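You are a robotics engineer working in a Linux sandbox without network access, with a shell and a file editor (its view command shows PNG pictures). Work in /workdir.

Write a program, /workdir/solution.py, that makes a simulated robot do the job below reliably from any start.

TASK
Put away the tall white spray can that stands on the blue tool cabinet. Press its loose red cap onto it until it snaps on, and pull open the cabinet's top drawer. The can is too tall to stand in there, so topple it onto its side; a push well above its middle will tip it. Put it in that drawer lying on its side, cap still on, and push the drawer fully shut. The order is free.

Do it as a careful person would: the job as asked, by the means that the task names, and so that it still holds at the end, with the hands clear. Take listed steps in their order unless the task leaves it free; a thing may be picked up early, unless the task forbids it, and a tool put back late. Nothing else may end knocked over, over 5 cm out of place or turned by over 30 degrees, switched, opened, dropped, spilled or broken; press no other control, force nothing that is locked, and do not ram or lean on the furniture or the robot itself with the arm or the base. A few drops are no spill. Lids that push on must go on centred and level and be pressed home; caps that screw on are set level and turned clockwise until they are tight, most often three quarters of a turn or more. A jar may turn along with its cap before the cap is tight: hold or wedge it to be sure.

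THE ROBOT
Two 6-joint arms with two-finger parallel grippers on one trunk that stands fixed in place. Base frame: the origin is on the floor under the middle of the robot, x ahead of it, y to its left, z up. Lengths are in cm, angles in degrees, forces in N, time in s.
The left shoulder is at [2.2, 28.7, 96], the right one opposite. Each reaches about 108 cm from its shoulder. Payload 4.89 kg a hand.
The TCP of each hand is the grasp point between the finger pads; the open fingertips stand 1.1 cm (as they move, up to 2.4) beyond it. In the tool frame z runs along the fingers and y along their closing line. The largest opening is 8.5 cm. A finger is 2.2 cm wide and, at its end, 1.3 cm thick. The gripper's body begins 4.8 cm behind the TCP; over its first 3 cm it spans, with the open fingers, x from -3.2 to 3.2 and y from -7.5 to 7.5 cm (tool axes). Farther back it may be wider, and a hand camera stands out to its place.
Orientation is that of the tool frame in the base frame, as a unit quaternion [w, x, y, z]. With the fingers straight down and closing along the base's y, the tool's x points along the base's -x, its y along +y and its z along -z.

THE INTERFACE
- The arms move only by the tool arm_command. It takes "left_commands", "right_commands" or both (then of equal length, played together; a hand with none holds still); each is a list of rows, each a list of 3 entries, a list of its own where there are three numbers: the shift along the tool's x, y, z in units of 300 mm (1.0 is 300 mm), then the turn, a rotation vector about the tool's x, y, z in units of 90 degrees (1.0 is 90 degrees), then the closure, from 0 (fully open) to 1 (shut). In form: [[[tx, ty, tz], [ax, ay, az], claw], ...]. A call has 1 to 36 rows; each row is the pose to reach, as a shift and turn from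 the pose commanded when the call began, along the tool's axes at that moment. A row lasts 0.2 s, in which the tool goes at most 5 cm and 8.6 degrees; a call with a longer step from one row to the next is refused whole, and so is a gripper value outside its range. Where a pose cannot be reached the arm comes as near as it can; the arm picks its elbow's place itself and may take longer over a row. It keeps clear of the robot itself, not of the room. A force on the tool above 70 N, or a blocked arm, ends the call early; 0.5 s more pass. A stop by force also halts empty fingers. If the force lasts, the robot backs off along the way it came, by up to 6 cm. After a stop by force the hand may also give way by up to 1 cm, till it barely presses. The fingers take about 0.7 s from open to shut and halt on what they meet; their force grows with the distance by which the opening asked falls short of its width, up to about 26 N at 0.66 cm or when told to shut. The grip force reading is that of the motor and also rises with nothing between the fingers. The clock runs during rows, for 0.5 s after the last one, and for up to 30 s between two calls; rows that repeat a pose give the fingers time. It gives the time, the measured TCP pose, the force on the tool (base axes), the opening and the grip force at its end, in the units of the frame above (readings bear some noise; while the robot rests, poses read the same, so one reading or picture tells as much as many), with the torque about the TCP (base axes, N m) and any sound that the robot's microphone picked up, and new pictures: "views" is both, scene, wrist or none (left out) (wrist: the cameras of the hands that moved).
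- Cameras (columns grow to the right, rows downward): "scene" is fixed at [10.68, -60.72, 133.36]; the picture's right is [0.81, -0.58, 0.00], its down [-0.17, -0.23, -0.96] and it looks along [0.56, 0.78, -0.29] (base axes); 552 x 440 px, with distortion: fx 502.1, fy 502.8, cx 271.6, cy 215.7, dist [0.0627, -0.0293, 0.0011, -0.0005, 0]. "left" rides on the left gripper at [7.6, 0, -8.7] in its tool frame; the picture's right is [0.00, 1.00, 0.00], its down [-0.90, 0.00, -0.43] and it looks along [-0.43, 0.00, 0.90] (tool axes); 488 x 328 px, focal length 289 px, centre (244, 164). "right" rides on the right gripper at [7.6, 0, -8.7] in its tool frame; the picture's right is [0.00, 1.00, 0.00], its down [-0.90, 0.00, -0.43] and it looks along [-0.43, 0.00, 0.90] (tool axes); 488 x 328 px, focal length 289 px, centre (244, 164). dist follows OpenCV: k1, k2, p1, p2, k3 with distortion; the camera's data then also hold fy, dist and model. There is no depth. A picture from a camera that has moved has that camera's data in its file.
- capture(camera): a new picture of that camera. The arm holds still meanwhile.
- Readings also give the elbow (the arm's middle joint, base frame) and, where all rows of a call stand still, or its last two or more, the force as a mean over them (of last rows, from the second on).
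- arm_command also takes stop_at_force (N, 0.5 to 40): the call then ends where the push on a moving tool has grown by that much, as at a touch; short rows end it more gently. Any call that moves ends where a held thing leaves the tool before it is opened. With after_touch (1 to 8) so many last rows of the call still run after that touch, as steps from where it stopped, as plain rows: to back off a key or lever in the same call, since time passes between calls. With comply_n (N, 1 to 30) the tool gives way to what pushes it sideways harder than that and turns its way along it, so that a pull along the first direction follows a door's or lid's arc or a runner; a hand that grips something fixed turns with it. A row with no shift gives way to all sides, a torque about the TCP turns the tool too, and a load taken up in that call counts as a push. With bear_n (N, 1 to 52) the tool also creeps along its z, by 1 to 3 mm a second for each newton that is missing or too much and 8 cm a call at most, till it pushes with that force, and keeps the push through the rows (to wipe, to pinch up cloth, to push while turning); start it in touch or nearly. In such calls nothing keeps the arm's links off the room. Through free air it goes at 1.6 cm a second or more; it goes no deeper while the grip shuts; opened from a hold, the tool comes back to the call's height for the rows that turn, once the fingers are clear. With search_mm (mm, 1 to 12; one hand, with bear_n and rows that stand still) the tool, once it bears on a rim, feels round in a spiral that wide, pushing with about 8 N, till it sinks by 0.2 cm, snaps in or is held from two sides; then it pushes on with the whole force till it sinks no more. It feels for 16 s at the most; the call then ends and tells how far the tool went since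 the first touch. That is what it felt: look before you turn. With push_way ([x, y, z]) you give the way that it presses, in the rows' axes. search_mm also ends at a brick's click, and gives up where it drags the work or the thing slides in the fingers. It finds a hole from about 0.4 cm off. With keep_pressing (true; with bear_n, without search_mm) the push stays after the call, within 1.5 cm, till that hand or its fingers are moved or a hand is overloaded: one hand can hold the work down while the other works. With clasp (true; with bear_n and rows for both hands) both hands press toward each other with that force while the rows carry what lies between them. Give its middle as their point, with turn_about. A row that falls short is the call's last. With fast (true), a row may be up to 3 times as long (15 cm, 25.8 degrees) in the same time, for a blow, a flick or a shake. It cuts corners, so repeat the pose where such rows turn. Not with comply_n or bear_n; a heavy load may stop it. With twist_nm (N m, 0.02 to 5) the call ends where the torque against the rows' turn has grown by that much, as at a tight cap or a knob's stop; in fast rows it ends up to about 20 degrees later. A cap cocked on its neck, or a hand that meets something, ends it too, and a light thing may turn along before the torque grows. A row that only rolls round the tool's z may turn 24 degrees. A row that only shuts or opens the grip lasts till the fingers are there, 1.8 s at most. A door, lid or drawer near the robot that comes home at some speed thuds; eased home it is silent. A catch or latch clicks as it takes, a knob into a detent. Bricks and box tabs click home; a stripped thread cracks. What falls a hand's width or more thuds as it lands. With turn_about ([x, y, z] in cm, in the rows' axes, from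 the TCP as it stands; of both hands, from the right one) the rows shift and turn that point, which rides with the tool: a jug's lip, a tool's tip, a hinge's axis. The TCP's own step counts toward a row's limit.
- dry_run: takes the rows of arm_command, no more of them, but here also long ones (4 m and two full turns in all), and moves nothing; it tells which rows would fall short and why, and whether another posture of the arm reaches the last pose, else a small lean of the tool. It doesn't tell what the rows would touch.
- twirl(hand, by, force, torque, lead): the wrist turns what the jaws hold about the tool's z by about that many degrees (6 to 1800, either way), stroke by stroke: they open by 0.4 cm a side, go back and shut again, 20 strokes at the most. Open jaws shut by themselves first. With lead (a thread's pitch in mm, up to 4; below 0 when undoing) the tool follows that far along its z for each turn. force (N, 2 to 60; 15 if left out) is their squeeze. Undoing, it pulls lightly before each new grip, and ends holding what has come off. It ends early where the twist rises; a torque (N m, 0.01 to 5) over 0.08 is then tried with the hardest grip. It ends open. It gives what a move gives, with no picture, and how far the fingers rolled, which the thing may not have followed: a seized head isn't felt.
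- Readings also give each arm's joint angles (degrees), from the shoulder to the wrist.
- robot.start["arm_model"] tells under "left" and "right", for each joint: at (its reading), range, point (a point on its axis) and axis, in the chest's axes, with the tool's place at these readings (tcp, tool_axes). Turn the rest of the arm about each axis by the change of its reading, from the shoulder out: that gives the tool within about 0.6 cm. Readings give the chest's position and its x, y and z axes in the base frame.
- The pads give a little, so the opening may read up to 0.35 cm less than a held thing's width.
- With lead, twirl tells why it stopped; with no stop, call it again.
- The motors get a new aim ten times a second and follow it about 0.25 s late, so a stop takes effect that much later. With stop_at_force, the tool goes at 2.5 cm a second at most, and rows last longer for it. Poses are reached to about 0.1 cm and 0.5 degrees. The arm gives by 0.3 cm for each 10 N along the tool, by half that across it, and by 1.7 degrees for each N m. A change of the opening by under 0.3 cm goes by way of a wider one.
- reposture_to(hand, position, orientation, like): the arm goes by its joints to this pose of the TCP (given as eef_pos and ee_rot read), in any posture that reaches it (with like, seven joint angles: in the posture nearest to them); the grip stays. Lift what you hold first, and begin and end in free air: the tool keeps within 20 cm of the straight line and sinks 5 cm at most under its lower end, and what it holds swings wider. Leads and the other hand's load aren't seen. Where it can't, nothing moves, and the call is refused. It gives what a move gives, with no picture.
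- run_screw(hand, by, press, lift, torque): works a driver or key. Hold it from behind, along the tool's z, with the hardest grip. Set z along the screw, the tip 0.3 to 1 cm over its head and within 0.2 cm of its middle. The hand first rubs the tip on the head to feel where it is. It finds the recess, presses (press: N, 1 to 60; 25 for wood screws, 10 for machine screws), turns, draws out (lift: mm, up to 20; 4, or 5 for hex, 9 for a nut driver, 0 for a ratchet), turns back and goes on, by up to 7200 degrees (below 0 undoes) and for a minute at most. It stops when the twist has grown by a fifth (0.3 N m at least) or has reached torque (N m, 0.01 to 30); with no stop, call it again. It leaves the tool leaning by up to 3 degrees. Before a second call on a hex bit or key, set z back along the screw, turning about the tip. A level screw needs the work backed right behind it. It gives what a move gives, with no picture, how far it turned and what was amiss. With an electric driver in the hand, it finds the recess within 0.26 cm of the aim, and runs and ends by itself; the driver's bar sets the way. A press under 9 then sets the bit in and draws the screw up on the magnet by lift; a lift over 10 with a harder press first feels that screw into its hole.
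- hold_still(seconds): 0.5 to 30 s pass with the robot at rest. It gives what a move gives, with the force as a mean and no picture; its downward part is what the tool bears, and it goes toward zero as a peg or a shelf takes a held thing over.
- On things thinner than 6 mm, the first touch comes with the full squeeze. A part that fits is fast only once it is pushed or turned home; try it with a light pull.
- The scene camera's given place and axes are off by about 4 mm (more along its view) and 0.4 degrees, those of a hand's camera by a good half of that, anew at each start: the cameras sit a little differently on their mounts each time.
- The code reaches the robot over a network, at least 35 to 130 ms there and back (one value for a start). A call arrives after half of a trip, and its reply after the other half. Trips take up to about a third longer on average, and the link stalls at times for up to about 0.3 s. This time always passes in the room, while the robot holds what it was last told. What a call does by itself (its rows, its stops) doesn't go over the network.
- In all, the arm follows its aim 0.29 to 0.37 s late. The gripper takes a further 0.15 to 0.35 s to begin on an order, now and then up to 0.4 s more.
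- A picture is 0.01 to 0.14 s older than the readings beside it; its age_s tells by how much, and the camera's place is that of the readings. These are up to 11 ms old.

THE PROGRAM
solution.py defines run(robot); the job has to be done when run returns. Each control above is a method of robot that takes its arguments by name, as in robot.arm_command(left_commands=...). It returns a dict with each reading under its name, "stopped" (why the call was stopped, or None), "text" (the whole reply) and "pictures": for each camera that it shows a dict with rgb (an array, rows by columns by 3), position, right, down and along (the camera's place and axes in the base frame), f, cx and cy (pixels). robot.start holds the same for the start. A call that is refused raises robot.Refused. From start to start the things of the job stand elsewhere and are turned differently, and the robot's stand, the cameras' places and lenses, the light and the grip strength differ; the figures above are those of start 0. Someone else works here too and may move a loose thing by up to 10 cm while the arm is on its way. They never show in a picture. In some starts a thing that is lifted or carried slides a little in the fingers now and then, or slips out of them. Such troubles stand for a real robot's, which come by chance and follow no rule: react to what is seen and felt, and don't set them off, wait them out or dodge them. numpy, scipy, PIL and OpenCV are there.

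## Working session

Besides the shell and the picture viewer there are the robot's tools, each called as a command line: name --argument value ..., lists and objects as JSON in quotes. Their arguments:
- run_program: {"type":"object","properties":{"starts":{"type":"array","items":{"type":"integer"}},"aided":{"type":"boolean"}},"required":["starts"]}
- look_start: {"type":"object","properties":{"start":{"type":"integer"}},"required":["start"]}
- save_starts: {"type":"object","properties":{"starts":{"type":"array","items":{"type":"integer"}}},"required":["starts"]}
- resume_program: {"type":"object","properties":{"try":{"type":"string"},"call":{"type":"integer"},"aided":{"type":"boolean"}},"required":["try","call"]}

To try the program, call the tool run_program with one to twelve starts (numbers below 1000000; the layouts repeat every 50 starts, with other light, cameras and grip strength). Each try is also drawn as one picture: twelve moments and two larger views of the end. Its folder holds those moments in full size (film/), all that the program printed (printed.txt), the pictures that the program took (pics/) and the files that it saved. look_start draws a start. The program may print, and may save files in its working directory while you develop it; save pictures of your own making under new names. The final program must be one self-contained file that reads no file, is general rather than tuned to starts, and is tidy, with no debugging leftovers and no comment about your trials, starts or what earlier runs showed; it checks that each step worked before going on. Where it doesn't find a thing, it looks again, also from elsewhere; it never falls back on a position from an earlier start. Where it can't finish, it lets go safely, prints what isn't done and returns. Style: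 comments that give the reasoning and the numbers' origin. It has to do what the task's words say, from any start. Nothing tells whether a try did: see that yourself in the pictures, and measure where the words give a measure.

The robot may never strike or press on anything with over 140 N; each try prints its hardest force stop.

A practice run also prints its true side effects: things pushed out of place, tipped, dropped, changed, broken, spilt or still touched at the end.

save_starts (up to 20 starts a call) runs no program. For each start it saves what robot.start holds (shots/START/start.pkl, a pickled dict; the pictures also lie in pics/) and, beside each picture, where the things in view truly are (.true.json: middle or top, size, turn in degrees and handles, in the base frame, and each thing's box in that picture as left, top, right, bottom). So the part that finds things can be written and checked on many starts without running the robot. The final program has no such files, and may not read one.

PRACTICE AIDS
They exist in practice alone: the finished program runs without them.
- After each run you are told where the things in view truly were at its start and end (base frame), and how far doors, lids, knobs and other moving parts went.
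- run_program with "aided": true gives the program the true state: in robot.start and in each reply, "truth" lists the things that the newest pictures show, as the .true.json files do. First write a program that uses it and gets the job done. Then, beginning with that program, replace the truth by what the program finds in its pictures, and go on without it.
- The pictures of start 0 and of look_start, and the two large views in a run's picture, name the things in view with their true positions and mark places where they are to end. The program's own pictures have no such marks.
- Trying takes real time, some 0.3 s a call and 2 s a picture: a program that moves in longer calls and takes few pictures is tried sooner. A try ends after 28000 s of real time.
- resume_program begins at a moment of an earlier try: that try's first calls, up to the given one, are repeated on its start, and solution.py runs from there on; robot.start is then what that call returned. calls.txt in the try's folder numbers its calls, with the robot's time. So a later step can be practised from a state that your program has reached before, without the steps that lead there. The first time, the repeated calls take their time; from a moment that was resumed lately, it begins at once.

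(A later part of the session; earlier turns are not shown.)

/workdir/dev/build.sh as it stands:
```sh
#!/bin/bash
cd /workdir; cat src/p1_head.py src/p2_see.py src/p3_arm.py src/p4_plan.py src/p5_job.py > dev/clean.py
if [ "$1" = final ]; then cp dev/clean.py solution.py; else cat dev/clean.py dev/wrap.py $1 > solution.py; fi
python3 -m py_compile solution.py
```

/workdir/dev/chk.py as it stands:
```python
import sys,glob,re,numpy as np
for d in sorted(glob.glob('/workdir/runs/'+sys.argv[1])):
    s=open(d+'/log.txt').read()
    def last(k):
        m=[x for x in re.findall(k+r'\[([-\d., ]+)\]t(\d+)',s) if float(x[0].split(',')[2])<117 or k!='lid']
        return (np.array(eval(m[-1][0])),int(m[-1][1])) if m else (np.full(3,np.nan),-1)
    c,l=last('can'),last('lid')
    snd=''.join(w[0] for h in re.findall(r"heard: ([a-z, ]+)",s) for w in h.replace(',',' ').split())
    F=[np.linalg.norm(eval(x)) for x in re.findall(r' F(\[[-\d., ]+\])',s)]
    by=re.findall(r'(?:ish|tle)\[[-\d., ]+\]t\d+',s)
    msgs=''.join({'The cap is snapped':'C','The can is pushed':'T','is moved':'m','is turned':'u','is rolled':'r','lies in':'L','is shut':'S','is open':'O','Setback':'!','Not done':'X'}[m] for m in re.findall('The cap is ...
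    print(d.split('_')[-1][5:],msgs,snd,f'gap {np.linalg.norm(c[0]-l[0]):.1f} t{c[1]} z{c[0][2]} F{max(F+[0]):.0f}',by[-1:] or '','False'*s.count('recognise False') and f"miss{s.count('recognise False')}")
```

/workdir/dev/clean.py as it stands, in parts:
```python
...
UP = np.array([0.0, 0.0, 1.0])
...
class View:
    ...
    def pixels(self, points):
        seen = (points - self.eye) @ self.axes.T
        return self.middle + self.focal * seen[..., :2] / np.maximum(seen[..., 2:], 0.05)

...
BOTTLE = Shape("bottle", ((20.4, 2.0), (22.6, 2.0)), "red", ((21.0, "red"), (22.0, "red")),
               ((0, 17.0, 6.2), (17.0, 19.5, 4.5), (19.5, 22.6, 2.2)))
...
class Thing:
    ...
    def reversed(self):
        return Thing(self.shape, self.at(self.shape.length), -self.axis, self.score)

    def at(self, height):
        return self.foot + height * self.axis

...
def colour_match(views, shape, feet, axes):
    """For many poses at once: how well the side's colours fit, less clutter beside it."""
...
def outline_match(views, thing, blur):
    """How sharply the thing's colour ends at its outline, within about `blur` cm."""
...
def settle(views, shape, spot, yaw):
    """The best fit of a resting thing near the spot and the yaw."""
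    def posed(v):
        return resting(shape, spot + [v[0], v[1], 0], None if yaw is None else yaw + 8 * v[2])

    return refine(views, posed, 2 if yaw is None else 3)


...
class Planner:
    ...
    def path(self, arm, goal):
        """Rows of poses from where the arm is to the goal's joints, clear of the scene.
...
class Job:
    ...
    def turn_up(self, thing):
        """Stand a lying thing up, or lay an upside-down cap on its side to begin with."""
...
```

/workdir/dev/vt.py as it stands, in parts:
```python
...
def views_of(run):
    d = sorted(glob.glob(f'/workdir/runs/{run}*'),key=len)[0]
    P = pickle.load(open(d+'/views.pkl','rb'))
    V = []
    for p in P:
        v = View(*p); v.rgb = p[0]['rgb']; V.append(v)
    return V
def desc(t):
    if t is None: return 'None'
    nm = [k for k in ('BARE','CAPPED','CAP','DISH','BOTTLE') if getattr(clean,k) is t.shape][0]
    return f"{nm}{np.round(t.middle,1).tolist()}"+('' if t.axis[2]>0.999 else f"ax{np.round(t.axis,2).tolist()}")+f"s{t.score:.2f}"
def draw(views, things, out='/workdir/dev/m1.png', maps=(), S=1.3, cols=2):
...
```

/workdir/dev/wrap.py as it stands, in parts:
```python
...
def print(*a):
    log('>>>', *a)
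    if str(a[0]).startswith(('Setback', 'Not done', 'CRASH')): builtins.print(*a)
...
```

```bash
cd /workdir; python3 dev/chk.py '031*'; sed -n '25,200p' runs/031_start72/log.txt | cut -c1-200 | grep -v "^[0-9]* capture" | head -105
```

```text
72 O!CTLS stc gap 7.2 t90 z88.5 F36  
    recognise True BARE[73.1, 14.1, 104.1]s0.88 CAP[73.6, -1.1, 98.3]s0.90 DISH[84.4, -12.9, 98.1]s0.76 BOTTLE[83.9, 27.9, 107.3]s0.86 
    carry 2.6 right pick [73.3 -1.2 98.8] z[ 0.55  0.15 -0.82] place [ 67.5 -18.8  99.6] z[ 0.21  0.79 -0.57] 
30 r13 [68.2, -2.5, 106.1]      
    find_again CAP[73.6, -1.1, 98.3]s0.90 -> CAP[73.3, -1.0, 98.3]s1.00 
32 r1 [68.2, -2.6, 106.1]  w0.0    
33 r3 [72.8, -1.2, 104.6]  w0.0    
34 r10 [72.8, -1.2, 103.2]  w0.0 TOUCH 3  
35 r2 [72.9, -1.1, 106.2]  w0.0    
36 r2 [68.0, -2.4, 106.2]  w0.0    
37 r1 [68.0, -2.4, 106.2]      
38 r10 [73.0, -1.1, 98.8]    6  
39 r1 [73.0, -1.1, 98.8]  w6.5    
40 r2 [73.1, -1.1, 101.3]  w6.5    lid[73.5, -1.0, 100.8]t0
    path 20 rows, top 104.6 
42 r20 [73.1, -1.2, 104.6]  w5.9 TOUCH 6 ['stopped in row 2 (right hand): the held thing left the tool; the commanded pose is now the measured one'] lid[72.3, 1.6, 98.3]t0
>>> Setback: the load has slipped out of the fingers
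43 r1 [73.1, -1.2, 104.6]      
44 r3 [70.3, -2.0, 108.6]      
46 r13 [37.9, -30.1, 136.7]      
    recognise True BARE[72.9, 14.1, 104.1]s0.88 CAP[72.5, 1.4, 98.3]s0.91 DISH[84.2, -13.0, 98.1]s0.80 BOTTLE[83.9, 27.9, 107.3]s0.91 
    carry 3.2 left pick [72.5  1.4 99. ] z[ 0.22  0.13 -0.97] place [ 72.9  14.1 112. ] z[ 0.22  0.13 -0.97] 
50 l16 [70.1, 0.1, 107.7]      
    find_again CAP[72.5, 1.4, 98.3]s0.91 -> CAP[72.3, 1.6, 98.3]s0.98 
52 l1 [70.1, 0.1, 107.7]  w0.0    
53 l3 [72.3, 1.7, 104.7]  w0.0    
54 l10 [72.4, 1.6, 103.2]  w0.0 TOUCH 3  
55 l2 [72.7, 1.8, 106.2]  w0.0    
56 l1 [70.2, 0.5, 107.7]  w0.0    
57 l1 [70.2, 0.5, 107.7]      
58 l9 [72.2, 1.6, 99.0]    6  
59 l1 [72.3, 1.6, 99.0]  w6.6    
60 l2 [72.3, 1.6, 101.5]  w6.6    lid[72.3, 1.6, 100.8]t0
    path 7 rows, top 118.7 
62 l7 [72.8, 14.2, 116.7]  w6.6  6  lid[72.9, 14.2, 115.9]t0
    fit_held CAP[72.9, 14.2, 115.9]s0.00 -> CAP[73.2, 14.3, 115.6]s0.87 
    find_again BARE[72.9, 14.1, 104.1]s0.88 -> BARE[73.1, 14.3, 104.1]s0.83 
64 l1 [72.9, 14.3, 116.8]  w6.6    
65 l21 [72.9, 14.2, 112.1]  w6.6 TOUCH 4  lid[72.9, 14.2, 111.4]t0
66 l1 [72.9, 14.3, 112.2]      
67 l4 [70.9, 13.2, 120.7]      
69 l8 [70.8, 15.0, 120.1]      
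    find_again CAPPED[73.1, 14.3, 104.8]s0.00 -> CAPPED[73.1, 14.1, 104.8]s0.88 
71 l1 [70.8, 15.0, 120.1]  w0.0    
72 l3 [73.5, 14.0, 118.2]  w0.0    
73 l14 [73.5, 14.0, 116.2]  w0.0 TOUCH 22 ['heard: snap'] 
74 l7 [73.5, 14.0, 116.1] F[2.5, 0.0, 36.3] w0.0  35  
75 l4 [73.6, 14.0, 120.0]  w0.0    
76 l1 [70.9, 14.8, 119.9]  w0.0    
77 l1 [70.9, 14.8, 120.0]      
78 l9 [73.1, 14.1, 111.3]    6  
79 l1 [73.1, 14.1, 111.4]  w6.6    
80 l3 [73.1, 14.2, 112.9]  w6.6    can[72.8, 14.3, 105.6]t0 lid[72.8, 14.3, 112.8]t0
81 hol [37.9, -30.1, 136.7]      
82 l10 [73.1, 14.1, 111.4]  w6.6 TOUCH 4  can[72.9, 14.1, 104.1]t0 lid[72.9, 14.2, 111.3]t0
83 l1 [73.1, 14.1, 111.4]      
84 l4 [70.9, 14.8, 120.0]      
>>> The cap is snapped on.
86 l10 [38.2, 30.1, 137.0]      
    recognise True CAPPED[73.1, 14.0, 104.8]s0.90 DISH[84.4, -13.0, 98.1]s0.78 BOTTLE[84.0, 27.8, 107.3]s0.86 
    push 3.1 left [-0.17364818 -0.98480775  0.        ] 
90 l11 [74.0, 20.0, 119.1]      
    find_again CAPPED[73.1, 14.0, 104.8]s0.90 -> CAPPED[72.9, 13.8, 104.8]s0.67 
92 l4 [74.0, 19.9, 119.1]  w2.5    
93 l6 [74.0, 19.8, 113.0]  w2.5  5  
94 l21 [72.2, 9.5, 113.0]  w2.5  8 ['heard: thud'] can[70.2, 6.1, 99.3]t90 lid[68.7, -0.9, 99.3]t90
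95 l1 [72.1, 9.5, 116.0]  w2.5    
>>> The can is pushed over.
97 l12 [38.1, 30.1, 136.9]      
    recognise True CAPPED[70.3, 5.1, 99.3]ax[-0.21, -0.98, 0.0]s0.85 DISH[84.3, -13.0, 98.1]s0.80 BOTTLE[83.9, 27.8, 107.3]s0.85 
101 r13 [68.9, -1.3, 107.4]      
    find_again CAPPED[70.3, 5.1, 99.3]ax[-0.21, -0.98, 0.0]s0.85 -> CAPPED[70.0, 5.4, 99.3]ax[-0.2, -0.98, 0.0]s0.91 
103 r1 [68.7, -1.0, 107.4]      
104 r9 [68.8, -1.0, 98.5]    6  
105 r1 [68.8, -1.0, 98.5]  w6.5    
106 r8 [67.4, -7.9, 98.7]  w6.5  6  can[68.8, -0.7, 99.4]t90 lid[67.4, -7.8, 99.5]t90
107 r1 [67.4, -7.9, 98.8]      can[69.1, -0.7, 99.3]t90 lid[67.7, -7.8, 99.3]t90
108 r4 [67.2, -7.9, 107.8]      
110 r12 [37.7, -30.1, 136.6]      
    recognise True CAPPED[69.3, -1.7, 99.3]ax[-0.2, -0.98, 0.0]s0.86 DISH[84.3, -13.0, 98.1]s0.81 BOTTLE[83.9, 27.8, 107.3]s0.88 
    carry 1.7 right pick [69.5 -0.7 98.7] z[ 0.  0. -1.] place [46.7  7.9 87.9] z[ 0.  0. -1.] 
114 r13 [69.6, -0.7, 107.9]      
    find_again CAPPED[69.3, -1.7, 99.3]ax[-0.2, -0.98, 0.0]s0.86 -> CAPPED[69.0, -1.1, 99.3]ax[-0.2, -0.98, 0.0]s0.89 
116 r1 [69.3, -0.1, 107.9]      
117 r9 [69.2, -0.0, 98.8]    6  
118 r1 [69.2, -0.0, 98.7]  w6.6    
119 r4 [69.2, -0.0, 103.8]  w6.6    can[69.1, -0.7, 104.3]t90 lid[67.6, -7.8, 104.3]t90
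    path 6 rows, top 103.9 
121 r6 [46.8, 8.0, 103.8]  w6.5  6  can[46.8, 7.3, 104.2]t90 lid[47.2, 0.1, 104.3]t90
122 r14 [46.6, 8.0, 90.0]  w6.5  4  can[46.7, 7.3, 90.5]t90 lid[47.1, 0.1, 90.5]t90
123 r14 [46.6, 8.0, 88.0]  w6.5 TOUCH 4  can[46.7, 7.3, 88.5]t90 lid[47.1, 0.1, 88.5]t90
124 r1 [46.6, 8.0, 88.0]      can[47.6, 7.4, 88.5]t90 lid[48.0, 0.2, 88.5]t90
125 r4 [46.5, 8.0, 97.1]      can[50.2, 7.5, 88.5]t90 lid[50.6, 0.3, 88.5]t90
127 r12 [46.2, 6.9, 124.0]      can[50.6, 7.5, 88.5]t90 lid[51.0, 0.3, 88.5]t90
    measure_drawer 26.100000000000023 vs 25.88 
    find_can CAPPED[50.7, 6.4, 88.5]ax[0.06, -1.0, 0.0]s0.94 
>>> The can lies in the drawer with its cap on.
130 r10 [38.5, -30.1, 137.0]      
132 l10 [24.9, 19.2, 101.6]  w0.0    
133 l8 [24.9, 19.2, 93.6]  w0.0  6  
134 l31 [53.6, 19.1, 93.4]  w0.0 TOUCH 12 ['heard: click'] can[77.4, 7.6, 88.5]t90 dr-0.0 lid[77.8, 0.4, 88.5]t90
135 l3 [49.6, 19.1, 93.4]  w0.0    
136 l2 [49.6, 19.1, 101.5]  w0.0    
138 l7 [58.5, 6.8, 124.1]      
    measure_drawer 0.10000000000000142 vs 0.35 
>>> The drawer is shut.
```

```bash
cd /workdir; cat > dev/x3.py <<'E'

# experiment: put the cap upside down without the job knowing
_seat = Job.seat_cap
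def _seat2(self):
    if not getattr(self, '_flip', 0):
        self.turn_up(self.cap)
        self._flip = 1
        self.plan.things[-1] = self.plan.things[-1].reversed()
        return
    _seat(self)
Job.seat_cap = _seat2
E
dev/build.sh dev/x3.py
```

```text
(no output)
```

run_program --starts '[38,39,2,3]' --aided true

```text
start 38: the program ran to its end; ended at 444 s after 222 calls; force stops 0; side effects: none; picture: runs/032_start38/film.png
truly, at the start (base frame, cm): penetrating oil can middle [81.6, -4.2, 104.1], turned -133.0 degrees; top tool cabinet drawer middle [61.5, -3.0, 87.2], slid to 0.0 (shut 0.0, open 37.5); lid middle [79.3, 18.0, 117.5], turned -78.0 degrees
truly, at the end (base frame, cm): top tool cabinet drawer middle [61.5, -3.0, 87.2], slid to -0.0 (shut 0.0, open 37.5)
truly, parts that move: top tool cabinet drawer slides from 0 (shut) to 375 (open) mm: 0 at the start, 0 to 258.9 on the way, -0 at the end; second tool cabinet drawer slides from 0 (shut) to 375 (open) mm: 0 at the start, 0 to 0 on the way, 0 at the end; third tool cabinet drawer slides from 0 (shut) to 375 (open) mm: 0 at the start, 0 to 0 on the way, 0 at the end; fourth tool cabinet drawer slides from 0 (shut) to 375 (open) mm: 0 at the start, 0 to 0 on the way, 0 at the end
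Setback: the load has slipped out of the fingers
Setback: the cap stands upside down

start 39: the program ran to its end; ended at 829 s after 504 calls; force stops 0; side effects: none; picture: runs/032_start39/film.png
truly, at the start (base frame, cm): penetrating oil can middle [63.7, 11.4, 104.1], turned -20.0 degrees; top tool cabinet drawer middle [61.5, 2.0, 87.2], slid to 0.0 (shut 0.0, open 37.5); lid middle [77.4, 23.0, 117.5], turned -78.0 degrees; motor oil bottle middle [77.4, 23.0, 107.1], turned -78.0 degrees; lid middle [67.0, -6.0, 98.3], turned 90.0 degrees
truly, at the end (base frame, cm): penetrating oil can middle [63.7, 11.4, 104.1], turned -20.0 degrees; top tool cabinet drawer middle [35.6, 2.0, 87.2], slid to 25.91 (shut 0.0, open 37.5); lid middle [77.4, 23.0, 117.5], turned -78.0 degrees
truly, parts that move: top tool cabinet drawer slides from 0 (shut) to 375 (open) mm: 0 at the start, 0 to 259.1 on the way, 259.1 at the end; second tool cabinet drawer slides from 0 (shut) to 375 (open) mm: 0 at the start, 0 to 0 on the way, 0 at the end; third tool cabinet drawer slides from 0 (shut) to 375 (open) mm: 0 at the start, 0 to 0 on the way, 0 at the end; fourth tool cabinet drawer slides from 0 (shut) to 375 (open) mm: 0 at the start, 0 to 0 on the way, 0 at the end
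Not done: snapping the cap on, laying the can in the drawer, shutting the drawer.

start 2: the program ran to its end; ended at 301 s after 158 calls; force stops 2, the hardest at 90 N; side effects: fresh oil was pushed out of place; picture: runs/032_start2/film.png
truly, at the start (base frame, cm): penetrating oil can middle [63.0, -1.9, 104.1], turned -166.0 degrees; top tool cabinet drawer middle [66.5, -3.0, 87.2], slid to 0.0 (shut 0.0, open 37.5); lid middle [70.4, 13.2, 117.5], turned -78.0 degrees; lid middle [60.0, -15.8, 98.3], turned 90.0 degrees; motor oil bottle middle [70.4, 13.2, 107.1], turned -78.0 degrees
truly, at the end (base frame, cm): penetrating oil can middle [63.0, -1.9, 104.1], turned -166.0 degrees; top tool cabinet drawer middle [40.7, -3.0, 87.2], slid to 25.81 (shut 0.0, open 37.5)
truly, parts that move: top tool cabinet drawer slides from 0 (shut) to 375 (open) mm: 0 at the start, 0 to 258.1 on the way, 258.1 at the end; second tool cabinet drawer slides from 0 (shut) to 375 (open) mm: 0 at the start, 0 to 0 on the way, 0 at the end; third tool cabinet drawer slides from 0 (shut) to 375 (open) mm: 0 at the start, 0 to 0 on the way, 0 at the end; fourth tool cabinet drawer slides from 0 (shut) to 375 (open) mm: 0 at the start, 0 to 0 on the way, 0 at the end
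Setback: the left arm stopped: stopped in row 1 (left hand): the arm was blocked (forearm on something outside); the commanded pose is now the measured one
Setback: the left arm stopped: stopped in row 19 (left hand): the force on the tool passed its limit at 90 N (the readings are from after the stop); the commanded pose is now the measured one
Setback: the left arm stopped: stopped in row 19 (left hand): the force on the tool passed its limit at 86 N (the readings are from after the stop); the commanded pose is now the measured one
Setback: the left arm fell short of its pose
Setback: the left arm fell short of its pose
Setback: the right arm fell short of its pose
Setback: the right arm fell short of its pose
Setback: the right arm fell short of its pose
Setback: the right arm fell short of its pose
Setback: the right arm fell short of its pose
Setback: the right arm fell short of its pose
Setback: the right arm fell short of its pose
Setback: the right arm fell short of its pose
Setback: the right arm fell short of its pose
Setback: the right arm fell short of its pose
Setback: the right arm fell short of its pose
Setback: the right arm fell short of its pose
Not done: snapping the cap on, laying the can in the drawer, shutting the drawer.

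start 3: the program ran to its end; ended at 974 s after 505 calls; force stops 0; side effects: none; picture: runs/032_start3/film.png
truly, at the start (base frame, cm): penetrating oil can middle [60.7, -23.8, 104.1], turned -30.0 degrees; top tool cabinet drawer middle [66.5, -3.0, 87.2], slid to 0.0 (shut 0.0, open 37.5); lid middle [76.3, 18.0, 117.5], turned -78.0 degrees; lid middle [65.9, -11.0, 98.3], turned 90.0 degrees
truly, at the end (base frame, cm): penetrating oil can middle [60.7, -23.8, 104.1], turned -30.0 degrees; top tool cabinet drawer middle [40.7, -3.0, 87.2], slid to 25.82 (shut 0.0, open 37.5); lid middle [76.3, 18.0, 117.5], turned -78.0 degrees
truly, parts that move: top tool cabinet drawer slides from 0 (shut) to 375 (open) mm: 0 at the start, 0 to 258.2 on the way, 258.2 at the end; second tool cabinet drawer slides from 0 (shut) to 375 (open) mm: 0 at the start, 0 to 0 on the way, 0 at the end; third tool cabinet drawer slides from 0 (shut) to 375 (open) mm: 0 at the start, 0 to 0 on the way, 0 at the end; fourth tool cabinet drawer slides from 0 (shut) to 375 (open) mm: 0 at the start, 0 to 0 on the way, 0 at the end
Not done: snapping the cap on, laying the can in the drawer, shutting the drawer.
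```

```bash
cd /workdir; python3 dev/chk.py '032*'; sed -n '25,200p' runs/032_start2/log.txt | cut -c1-260 | grep -v "^[0-9]* capture" | head -80
```

```text
2 Ou!!!!!r!!!!!!!!!!!!X  gap 19.1 t0 z104.1 F53 ['tle[81.6, -2.2, 107.1]t0'] 
3 OurrrrrrrrrrrrrrrrrrrrrrrrrrrrrrrrrrrrrrX  gap 14.5 t0 z104.1 F0  
38 O!uu!uuCmTLS stc gap 7.2 t90 z88.5 F7  
39 OurrrrrrrrrrrrrrrrrrrrrrrrrrrrrrrrrrrrrrX  gap 19.8 t0 z104.1 F5  
    recognise True BARE[63.0, -1.8, 104.1]s0.72 CAP[60.4, -16.2, 98.3]s0.77 DISH[69.8, -28.2, 98.1]s0.75 BOTTLE[70.8, 13.1, 107.3]s0.72 
    carry 2.1 right pick [ 59.9 -16.2  98.6] z[ 0.82  0.   -0.57] place [ 77.1 -10.5  99.8] z[-0.15  0.55 -0.82] 
30 r14 [52.6, -16.0, 103.8]      
    find_again CAP[60.4, -16.2, 98.3]s0.77 -> CAP[59.2, -15.9, 98.3]s0.84 
32 r1 [52.6, -16.1, 103.9]  w0.0    
33 r3 [58.0, -15.9, 104.3]  w0.0    
34 r10 [58.1, -16.0, 102.8]  w0.0 TOUCH 3  
35 r2 [57.8, -15.9, 105.8]  w0.0    
36 r2 [51.2, -15.8, 103.8]  w0.0    
37 r1 [51.2, -15.8, 103.8]      
38 r9 [58.7, -15.9, 98.6]    6  
39 r1 [58.7, -15.9, 98.6]  w6.6    
40 r2 [58.7, -15.9, 101.2]  w6.6    lid[60.0, -15.9, 100.8]t0
    path 18 rows, top 111.8 
42 r18 [77.0, -10.4, 102.9]  w6.6  6  lid[76.9, -10.1, 101.5]t90
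43 r2 [77.1, -10.4, 101.8]  w6.6  4  lid[77.0, -10.2, 100.5]t90
44 r14 [77.0, -10.4, 100.6]  w6.6 TOUCH 4  lid[76.9, -10.1, 99.3]t90
45 r1 [77.0, -10.4, 100.6]      lid[77.3, -10.0, 99.3]t90
46 r4 [78.3, -15.5, 108.0]      
>>> The cap is turned a quarter towards upright.
48 r15 [37.8, -29.9, 137.0]      
    recognise True BARE[63.0, -1.8, 104.1]s0.70 CAP[77.9, -9.9, 99.3]ax[-0.31, 0.95, 0.0]s0.63 DISH[69.8, -28.1, 98.1]s0.75 BOTTLE[56.4, -20.6, 107.3]s0.72 
    carry 1.4 left pick [77.8 -9.6 99.8] z[ 0.18 -0.54 -0.82] place [68.5 14.3 98.6] z[-0.54 -0.61 -0.57] 
52 l19 [75.9, -4.7, 107.2]      tle[69.9, 14.2, 107.1]t0 lid[69.9, 14.2, 117.5]t0
    find_again CAP[77.9, -9.9, 99.3]ax[-0.31, 0.95, 0.0]s0.63 -> CAP[77.3, -10.1, 99.3]ax[-0.21, 0.98, 0.0]s0.76 
54 l1 [75.8, -4.7, 107.2]      
55 l9 [77.1, -9.6, 101.3]    6 ['the left forearm leant on something, up to 61 N', 'hardest press of base, trunk or arm so far: 60 N'] tle[73.1, 11.0, 107.1]t0 lid[73.1, 11.0, 117.5]t0
56 l1 [77.0, -9.9, 102.4]  w6.6 TOUCH  ['the left forearm leant on something, up to 63 N', 'hardest press of base, trunk or arm so far: 62 N', 'stopped in row 1 (left hand): the arm was blocked (forearm on something outside); the commanded pose is now the meas
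>>> Setback: the left arm stopped: stopped in row 1 (left hand): the arm was blocked (forearm on something outside); the commanded pose is now the measured one
57 l1 [77.0, -9.9, 102.4]     ['hardest press of base, trunk or arm so far: 62 N'] lid[78.3, -8.5, 99.3]t90
58 l3 [76.3, -7.1, 106.4]     ['hardest press of base, trunk or arm so far: 62 N'] lid[80.6, -7.9, 99.3]t90 tle[72.8, 12.4, 107.1]t0 lid[72.8, 12.4, 117.5]t0
60 l19 [37.9, 30.0, 136.9]     ['hardest press of base, trunk or arm so far: 62 N'] 
    recognise True BARE[63.0, -1.8, 104.1]s0.73 CAP[81.6, -7.9, 99.3]ax[-0.22, 0.97, 0.0]s0.77 DISH[69.8, -28.1, 98.1]s0.73 BOTTLE[58.4, -19.3, 107.3]s0.74 
    carry 1.6 left pick [81.5 -7.5 99.7] z[ 0.16 -0.69 -0.71] place [67.8 16.7 98.7] z[ 0.63  0.33 -0.71] 
64 l19 [78.0, 4.9, 116.0]   TOUCH  ['hardest press of base, trunk or arm so far: 62 N', 'stopped in row 19 (left hand): the force on the tool passed its limit at 90 N (the readings are from after the stop); the commanded pose is now the me'] lid[76.6, 7.0, 117
>>> Setback: the left arm stopped: stopped in row 19 (left hand): the force on the tool passed its limit at 90 N (the readings are from after the stop); the commanded pose is now the measured one
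66 l17 [37.7, 30.6, 135.7]     ['hardest press of base, trunk or arm so far: 62 N'] 
68 l1 [38.1, 30.0, 137.0]     ['hardest press of base, trunk or arm so far: 62 N'] 
    recognise True BARE[63.0, -1.8, 104.1]s0.72 CAP[81.5, -7.9, 99.3]ax[-0.22, 0.97, 0.0]s0.76 DISH[69.8, -28.1, 98.1]s0.74 BOTTLE[58.3, -19.3, 107.3]s0.74 
    carry 1.6 left pick [81.4 -7.5 99.7] z[ 0.16 -0.69 -0.71] place [67.8 16.7 98.7] z[ 0.62  0.33 -0.71] 
72 l19 [80.0, 0.1, 110.3]   TOUCH  ['hardest press of base, trunk or arm so far: 62 N', 'stopped in row 19 (left hand): the force on the tool passed its limit at 86 N (the readings are from after the stop); the commanded pose is now the me'] tle[80.1, 0.0, 107
>>> Setback: the left arm stopped: stopped in row 19 (left hand): the force on the tool passed its limit at 86 N (the readings are from after the stop); the commanded pose is now the measured one
73 l3 [79.0, 3.5, 113.9]     ['hardest press of base, trunk or arm so far: 62 N'] 
75 l19 [37.8, 30.3, 136.7]     ['hardest press of base, trunk or arm so far: 62 N'] 
    recognise True BARE[63.0, -1.8, 104.1]s0.74 CAP[81.7, -8.3, 99.3]ax[-0.14, 0.99, 0.0]s0.71 DISH[69.8, -28.1, 98.1]s0.74 BOTTLE[58.4, -19.4, 107.3]s0.77 
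    carry 1.6 left pick [81.6 -7.9 99.7] z[ 0.1  -0.7  -0.71] place [67.8 16.7 98.7] z[ 0.65  0.28 -0.71] 
79 l19 [80.6, -1.3, 109.0] F[-4.4, 9.0, 52.2]    ['hardest press of base, trunk or arm so far: 62 N'] tle[81.5, -2.5, 107.1]t0 lid[81.5, -2.5, 117.5]t0 lid[81.8, -9.6, 99.3]t90
>>> Setback: the left arm fell short of its pose
80 l3 [80.2, 1.9, 109.6]     ['hardest press of base, trunk or arm so far: 62 N'] tle[81.6, -2.2, 107.1]t0 lid[81.6, -2.2, 117.5]t0
>>> Setback: the left arm fell short of its pose
82 l19 [38.0, 30.1, 137.1]     ['hardest press of base, trunk or arm so far: 62 N'] 
    recognise True BARE[63.0, -1.8, 104.1]s0.75 CAP[82.6, -10.4, 99.3]ax[0.43, 0.9, 0.0]s0.72 DISH[69.8, -28.1, 98.1]s0.74 BOTTLE[58.9, -20.5, 107.3]s0.73 
    carry None 
86 r14 [83.3, -10.2, 112.5]     ['hardest press of base, trunk or arm so far: 62 N'] 
    find_again CAP[82.6, -10.4, 99.3]ax[0.43, 0.9, 0.0]s0.72 -> CAP[81.7, -9.8, 99.3]ax[0.29, 0.96, 0.0]s0.99 
88 r1 [83.3, -10.3, 112.4]  w0.0   ['hardest press of base, trunk or arm so far: 62 N'] 
89 r3 [82.5, -9.7, 107.3]  w0.0   ['hardest press of base, trunk or arm so far: 62 N'] 
90 r10 [82.5, -9.8, 105.1]  w0.0 TOUCH 3 ['hardest press of base, trunk or arm so far: 62 N'] 
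91 r8 [78.0, -7.6, 106.9]  w0.0   ['hardest press of base, trunk or arm so far: 62 N'] lid[80.1, -9.0, 99.3]t90
92 r2 [78.0, -7.6, 113.0]  w0.0   ['hardest press of base, trunk or arm so far: 62 N'] 
>>> The cap is rolled clear.
94 r13 [38.0, -29.8, 136.8]     ['hardest press of base, trunk or arm so far: 62 N'] 
    recognise True BARE[62.7, -2.0, 104.1]s0.71 CAP[79.4, -9.1, 99.3]ax[0.41, 0.91, 0.0]s0.77 DISH[69.7, -28.1, 98.1]s0.73 BOTTLE[59.2, 9.7, 107.3]s0.76 
    carry None 
98 r14 [78.8, -8.5, 111.9]     ['hardest press of base, trunk or arm so far: 62 N'] 
    find_again CAP[79.4, -9.1, 99.3]ax[0.41, 0.91, 0.0]s0.77 -> CAP[79.9, -9.2, 99.3]ax[0.32, 0.95, 0.0]s0.97 
100 r1 [78.7, -8.6, 111.9]  w0.0   ['hardest press of base, trunk or arm so far: 62 N'] 
101 r3 [79.1, -8.3, 109.7] F[-2.8, 3.8, 45.5] w0.0   ['hardest press of base, trunk or arm so far: 62 N'] 
>>> Setback: the right arm fell short of its pose
102 r3 [79.0, -8.8, 112.0]  w0.0   ['hardest press of base, trunk or arm so far: 62 N'] 
>>> Setback: the right arm fell short of its pose
104 r14 [38.1, -29.8, 137.1]     ['hardest press of base, trunk or arm so far: 62 N'] 
    recognise True BARE[63.0, -1.8, 104.1]s0.71 CAP[79.4, -9.1, 99.3]ax[0.4, 0.92, 0.0]s0.77 DISH[69.7, -28.1, 98.1]s0.74 BOTTLE[59.2, 9.7, 107.3]s0.76 
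    carry None 
108 r14 [78.7, -8.6, 111.9]     ['hardest press of base, trunk or arm so far: 62 N'] 
    find_again CAP[79.4, -9.1, 99.3]ax[0.4, 0.92, 0.0]s0.77 -> CAP[79.9, -9.2, 99.3]ax[0.32, 0.95, 0.0]s0.97 
110 r1 [78.8, -8.6, 111.9]  w0.0   ['hardest press of base, trunk or arm so far: 62 N'] 
111 r3 [79.4, -8.4, 109.7] F[-3.0, 4.0, 43.4] w0.0   ['hardest press of base, trunk or arm so far: 62 N'] 
>>> Setback: the right arm fell short of its pose
112 r3 [79.2, -8.8, 111.9]  w0.0   ['hardest press of base, trunk or arm so far: 62 N'] 
```

```bash
cd /workdir; for s in 39 3; do grep -n "recognise\|carry\|find_again\|>>>\|lid\[" runs/032_start$s/log.txt | cut -c1-210 | sed 's/DISH.*//' | head -32; echo; done
```

```text
1:2 r4 [46.1, -16.0, 135.9]      can[63.7, 11.4, 104.1]t0 lid[67.0, -6.0, 98.3]t0
6:    recognise True BARE[63.9, 11.3, 104.1]s0.80 CAP[67.1, -6.2, 98.3]s0.91 
21:>>> The drawer is open by 26 cm.
25:    recognise True BARE[63.9, 11.3, 104.1]s0.83 CAP[67.2, -6.1, 98.3]s0.88 
26:    carry 2.8 right pick [66.8 -6.2 98.7] z[ 0.68  0.18 -0.71] place [60.6 -8.7 99.7] z[-0.    0.71 -0.71] 
29:    find_again CAP[67.2, -6.1, 98.3]s0.88 -> CAP[67.1, -6.0, 98.3]s0.96 
38:40 r2 [66.7, -6.1, 101.2]  w6.5    lid[67.0, -6.0, 100.8]t0
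40:42 r19 [60.6, -8.6, 102.8]  w6.5  6  lid[60.6, -8.2, 102.4]t90
41:43 r2 [60.6, -8.6, 101.8]  w6.5  4  lid[60.6, -8.2, 101.4]t90
42:44 r14 [60.6, -8.6, 99.6]  w6.5 TOUCH 4  lid[60.6, -8.2, 99.3]t90
43:45 r1 [60.6, -8.6, 99.6]      lid[59.6, -8.2, 99.3]t90
44:46 r4 [60.5, -15.0, 106.0]      lid[58.7, -8.2, 99.3]t90
45:>>> The cap is turned a quarter towards upright.
49:    recognise True BARE[63.8, 11.3, 104.1]s0.82 CAP[58.9, -7.9, 99.3]ax[0.07, 1.0, 0.0]s0.87 
50:    carry None 
53:    find_again CAP[58.9, -7.9, 99.3]ax[0.07, 1.0, 0.0]s0.87 -> CAP[58.7, -7.9, 99.3]ax[-0.01, 1.0, 0.0]s0.99 
57:57 r7 [62.9, -8.2, 106.7]  w0.0    lid[60.2, -8.2, 99.3]t90
59:>>> The cap is rolled clear.
63:    recognise True BARE[63.7, 11.3, 104.1]s0.83 CAP[60.3, -8.0, 99.3]ax[0.05, 1.0, 0.0]s0.89 
64:    carry None 
67:    find_again CAP[60.3, -8.0, 99.3]ax[0.05, 1.0, 0.0]s0.89 -> CAP[60.2, -7.9, 99.3]ax[0.0, 1.0, 0.0]s0.99 
70:68 r10 [59.3, -7.8, 104.9]  w0.0 TOUCH 3  lid[60.5, -8.2, 99.2]t90
71:69 r7 [64.3, -8.1, 106.7]  w0.0    lid[62.8, -8.3, 99.3]t90
73:>>> The cap is rolled clear.
77:    recognise True BARE[63.8, 11.3, 104.1]s0.83 CAP[62.9, -8.0, 99.3]ax[0.07, 1.0, 0.0]s0.89 
78:    carry None 
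81:    find_again CAP[62.9, -8.0, 99.3]ax[0.07, 1.0, 0.0]s0.89 -> CAP[62.9, -8.0, 99.3]ax[0.01, 1.0, 0.0]s0.99 
85:81 r8 [58.7, -7.7, 106.7]  w0.0    lid[60.7, -8.2, 99.3]t90
87:>>> The cap is rolled clear.
91:    recognise True BARE[63.8, 11.3, 104.1]s0.82 CAP[60.8, -7.9, 99.3]ax[0.07, 1.0, 0.0]s0.89 
92:    carry None 
95:    find_again CAP[60.8, -7.9, 99.3]ax[0.07, 1.0, 0.0]s0.89 -> CAP[60.7, -7.9, 99.3]ax[0.03, 1.0, 0.0]s0.99 

1:2 r4 [46.0, -16.2, 136.1]      can[60.7, -23.8, 104.1]t0 lid[65.9, -11.0, 98.3]t0
6:    recognise True BARE[60.8, -23.8, 104.1]s0.70 CAP[66.0, -10.9, 98.3]s0.94 
21:>>> The drawer is open by 26 cm.
25:    recognise True BARE[60.7, -23.9, 104.1]s0.72 CAP[65.8, -11.0, 98.3]s0.94 
26:    carry 2.7 left pick [ 65.6 -10.6  98.7] z[ 0.35 -0.61 -0.71] place [65.3 -9.6 99.7] z[ 0.   -0.71 -0.71] 
29:    find_again CAP[65.8, -11.0, 98.3]s0.94 -> CAP[66.2, -11.5, 98.3]s0.96 
38:40 l2 [65.9, -11.1, 101.2]  w6.5    lid[65.9, -11.1, 100.7]t0
40:42 l21 [65.3, -9.5, 102.7]  w6.5  6  lid[65.3, -10.0, 102.7]t90
41:43 l1 [65.3, -9.5, 101.7]  w6.5  4  lid[65.3, -10.0, 101.8]t90
42:44 l14 [65.3, -9.6, 99.2]  w6.5 TOUCH 4  lid[65.3, -10.1, 99.3]t90
43:45 l1 [65.3, -9.6, 99.2]      lid[64.3, -10.1, 99.3]t90
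45:>>> The cap is turned a quarter towards upright.
49:    recognise True BARE[60.7, -23.8, 104.1]s0.73 CAP[64.2, -10.0, 99.3]ax[-0.06, -1.0, -0.0]s0.93 
50:    carry None 
53:    find_again CAP[64.2, -10.0, 99.3]ax[-0.06, -1.0, -0.0]s0.93 -> CAP[64.3, -10.1, 99.3]ax[-0.01, -1.0, -0.0]s0.92 
57:57 r7 [68.4, -10.1, 106.8]  w0.0    lid[66.1, -10.1, 99.3]t90
59:>>> The cap is rolled clear.
63:    recognise True BARE[60.7, -23.8, 104.1]s0.73 CAP[66.0, -10.0, 99.3]ax[-0.07, -1.0, -0.0]s0.92 
64:    carry None 
67:    find_again CAP[66.0, -10.0, 99.3]ax[-0.07, -1.0, -0.0]s0.92 -> CAP[66.1, -10.1, 99.3]ax[-0.01, -1.0, -0.0]s0.92 
70:68 r10 [66.9, -10.2, 104.9]  w0.0 TOUCH 3  lid[66.4, -10.1, 99.2]t90
71:69 r7 [61.9, -9.8, 106.6]  w0.0    lid[65.0, -10.1, 99.3]t90
73:>>> The cap is rolled clear.
77:    recognise True BARE[60.7, -23.8, 104.1]s0.72 CAP[64.8, -10.1, 99.3]ax[-0.06, -1.0, -0.0]s0.93 
78:    carry None 
81:    find_again CAP[64.8, -10.1, 99.3]ax[-0.06, -1.0, -0.0]s0.93 -> CAP[64.9, -10.1, 99.3]ax[-0.02, -1.0, -0.0]s0.93 
85:81 r7 [69.2, -10.4, 106.8]  w0.0    lid[66.6, -10.2, 99.3]t90
87:>>> The cap is rolled clear.
91:    recognise True BARE[60.7, -23.8, 104.1]s0.73 CAP[66.4, -10.2, 99.3]ax[-0.07, -1.0, -0.0]s0.92 
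92:    carry None 
95:    find_again CAP[66.4, -10.2, 99.3]ax[-0.07, -1.0, -0.0]s0.92 -> CAP[66.5, -10.2, 99.3]ax[-0.02, -1.0, -0.0]s0.93 
98:92 r10 [67.3, -10.3, 104.8]  w0.0 TOUCH 3  lid[66.3, -10.2, 99.2]t90
```

```bash
cd /workdir; cat dev/vt.py; grep -n "capture" runs/032_start2/log.txt | cut -c1-60 | head -12
```

```text
import sys, pickle, glob
sys.path.insert(0,'/workdir/dev')
from clean import *
import clean
def views_of(run):
    d = sorted(glob.glob(f'/workdir/runs/{run}*'),key=len)[0]
    P = pickle.load(open(d+'/views.pkl','rb'))
    V = []
    for p in P:
        v = View(*p); v.rgb = p[0]['rgb']; V.append(v)
    return V
def desc(t):
    if t is None: return 'None'
    nm = [k for k in ('BARE','CAPPED','CAP','DISH','BOTTLE') if getattr(clean,k) is t.shape][0]
    return f"{nm}{np.round(t.middle,1).tolist()}"+('' if t.axis[2]>0.999 else f"ax{np.round(t.axis,2).tolist()}")+f"s{t.score:.2f}"
def draw(views, things, out='/workdir/dev/m1.png', maps=(), S=1.3, cols=2):
    ims=[]
    for v in views:
        im = cv2.resize(np.ascontiguousarray(v.rgb[...,::-1]),None,fx=S,fy=S,interpolation=cv2.INTER_CUBIC)
        for t,c in zip(things,[(0,255,0),(255,0,255),(0,255,255),(255,255,0),(255,128,0),(0,128,255)]*3):
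            if t is None: continue
            h=cv2.convexHull(((v.pixels(t.hull(t.shape.rings))+0.5)*S-0.5).astype(np.float32))
            cv2.polylines(im,[np.rint(h*8).astype(np.int32)],True,c,1,cv2.LINE_AA,3)
        ims.append(im)
        if maps:
            m=np.dstack([v.maps['blue']+v.maps['pale'],v.maps['pale'],v.maps['red']+v.maps['pale']])*255*(0.4+0.6*(v.sight>999)[...,None])+40*(1-(v.sight>999)[...,None])*[0,1,0]
            ims.append(cv2.resize(np.clip(m,0,255).astype(np.uint8),None,fx=S,fy=S))
    while len(ims)%cols: ims.append(ims[0]*0)
    cv2.imwrite(out,np.vstack([np.hstack(ims[i:i+cols]) for i in range(0,len(ims),cols)]))
3:5 capture right v0 
4:6 capture left v1 
19:24 capture right v2 
23:27 capture right v3 
24:28 capture left v4 
28:31 capture right v5 
47:49 capture right v6 
48:50 capture left v7 
52:53 capture left v8 
61:61 capture right v9 
62:62 capture left v10 
69:69 capture right v11 
```

```bash
cd /workdir; python3 - <<'E'
import sys; sys.path.insert(0,'/workdir/dev')
from vt import *
V=views_of('032_start2')[6:8]
a=settle(V,BOTTLE,np.array([56.4,-20.6,96]),None); b=settle(V,BOTTLE,np.array([70.6,13.1,96]),None)
for t in a,b: print(desc(t),[ (round(float(outline_match([v],t,0.4)),2), colour_match([v],BOTTLE,t.foot[None],UP[None]).round(2), v.pixels(t.at(21.5)).round()) for v in V])
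draw(V,[a,b],S=1.2)
E
```

```text
BOTTLE[56.3, -20.4, 107.3]s0.71 [(0.67, array([0.99], dtype=float32), array([239., 183.])), (0.0, array([0.], dtype=float32), array([ 89., 258.]))]
BOTTLE[70.8, 13.0, 107.3]s0.69 [(0.1, array([0.35], dtype=float32), array([346., 269.])), (0.8, array([1.], dtype=float32), array([274., 239.]))]
```

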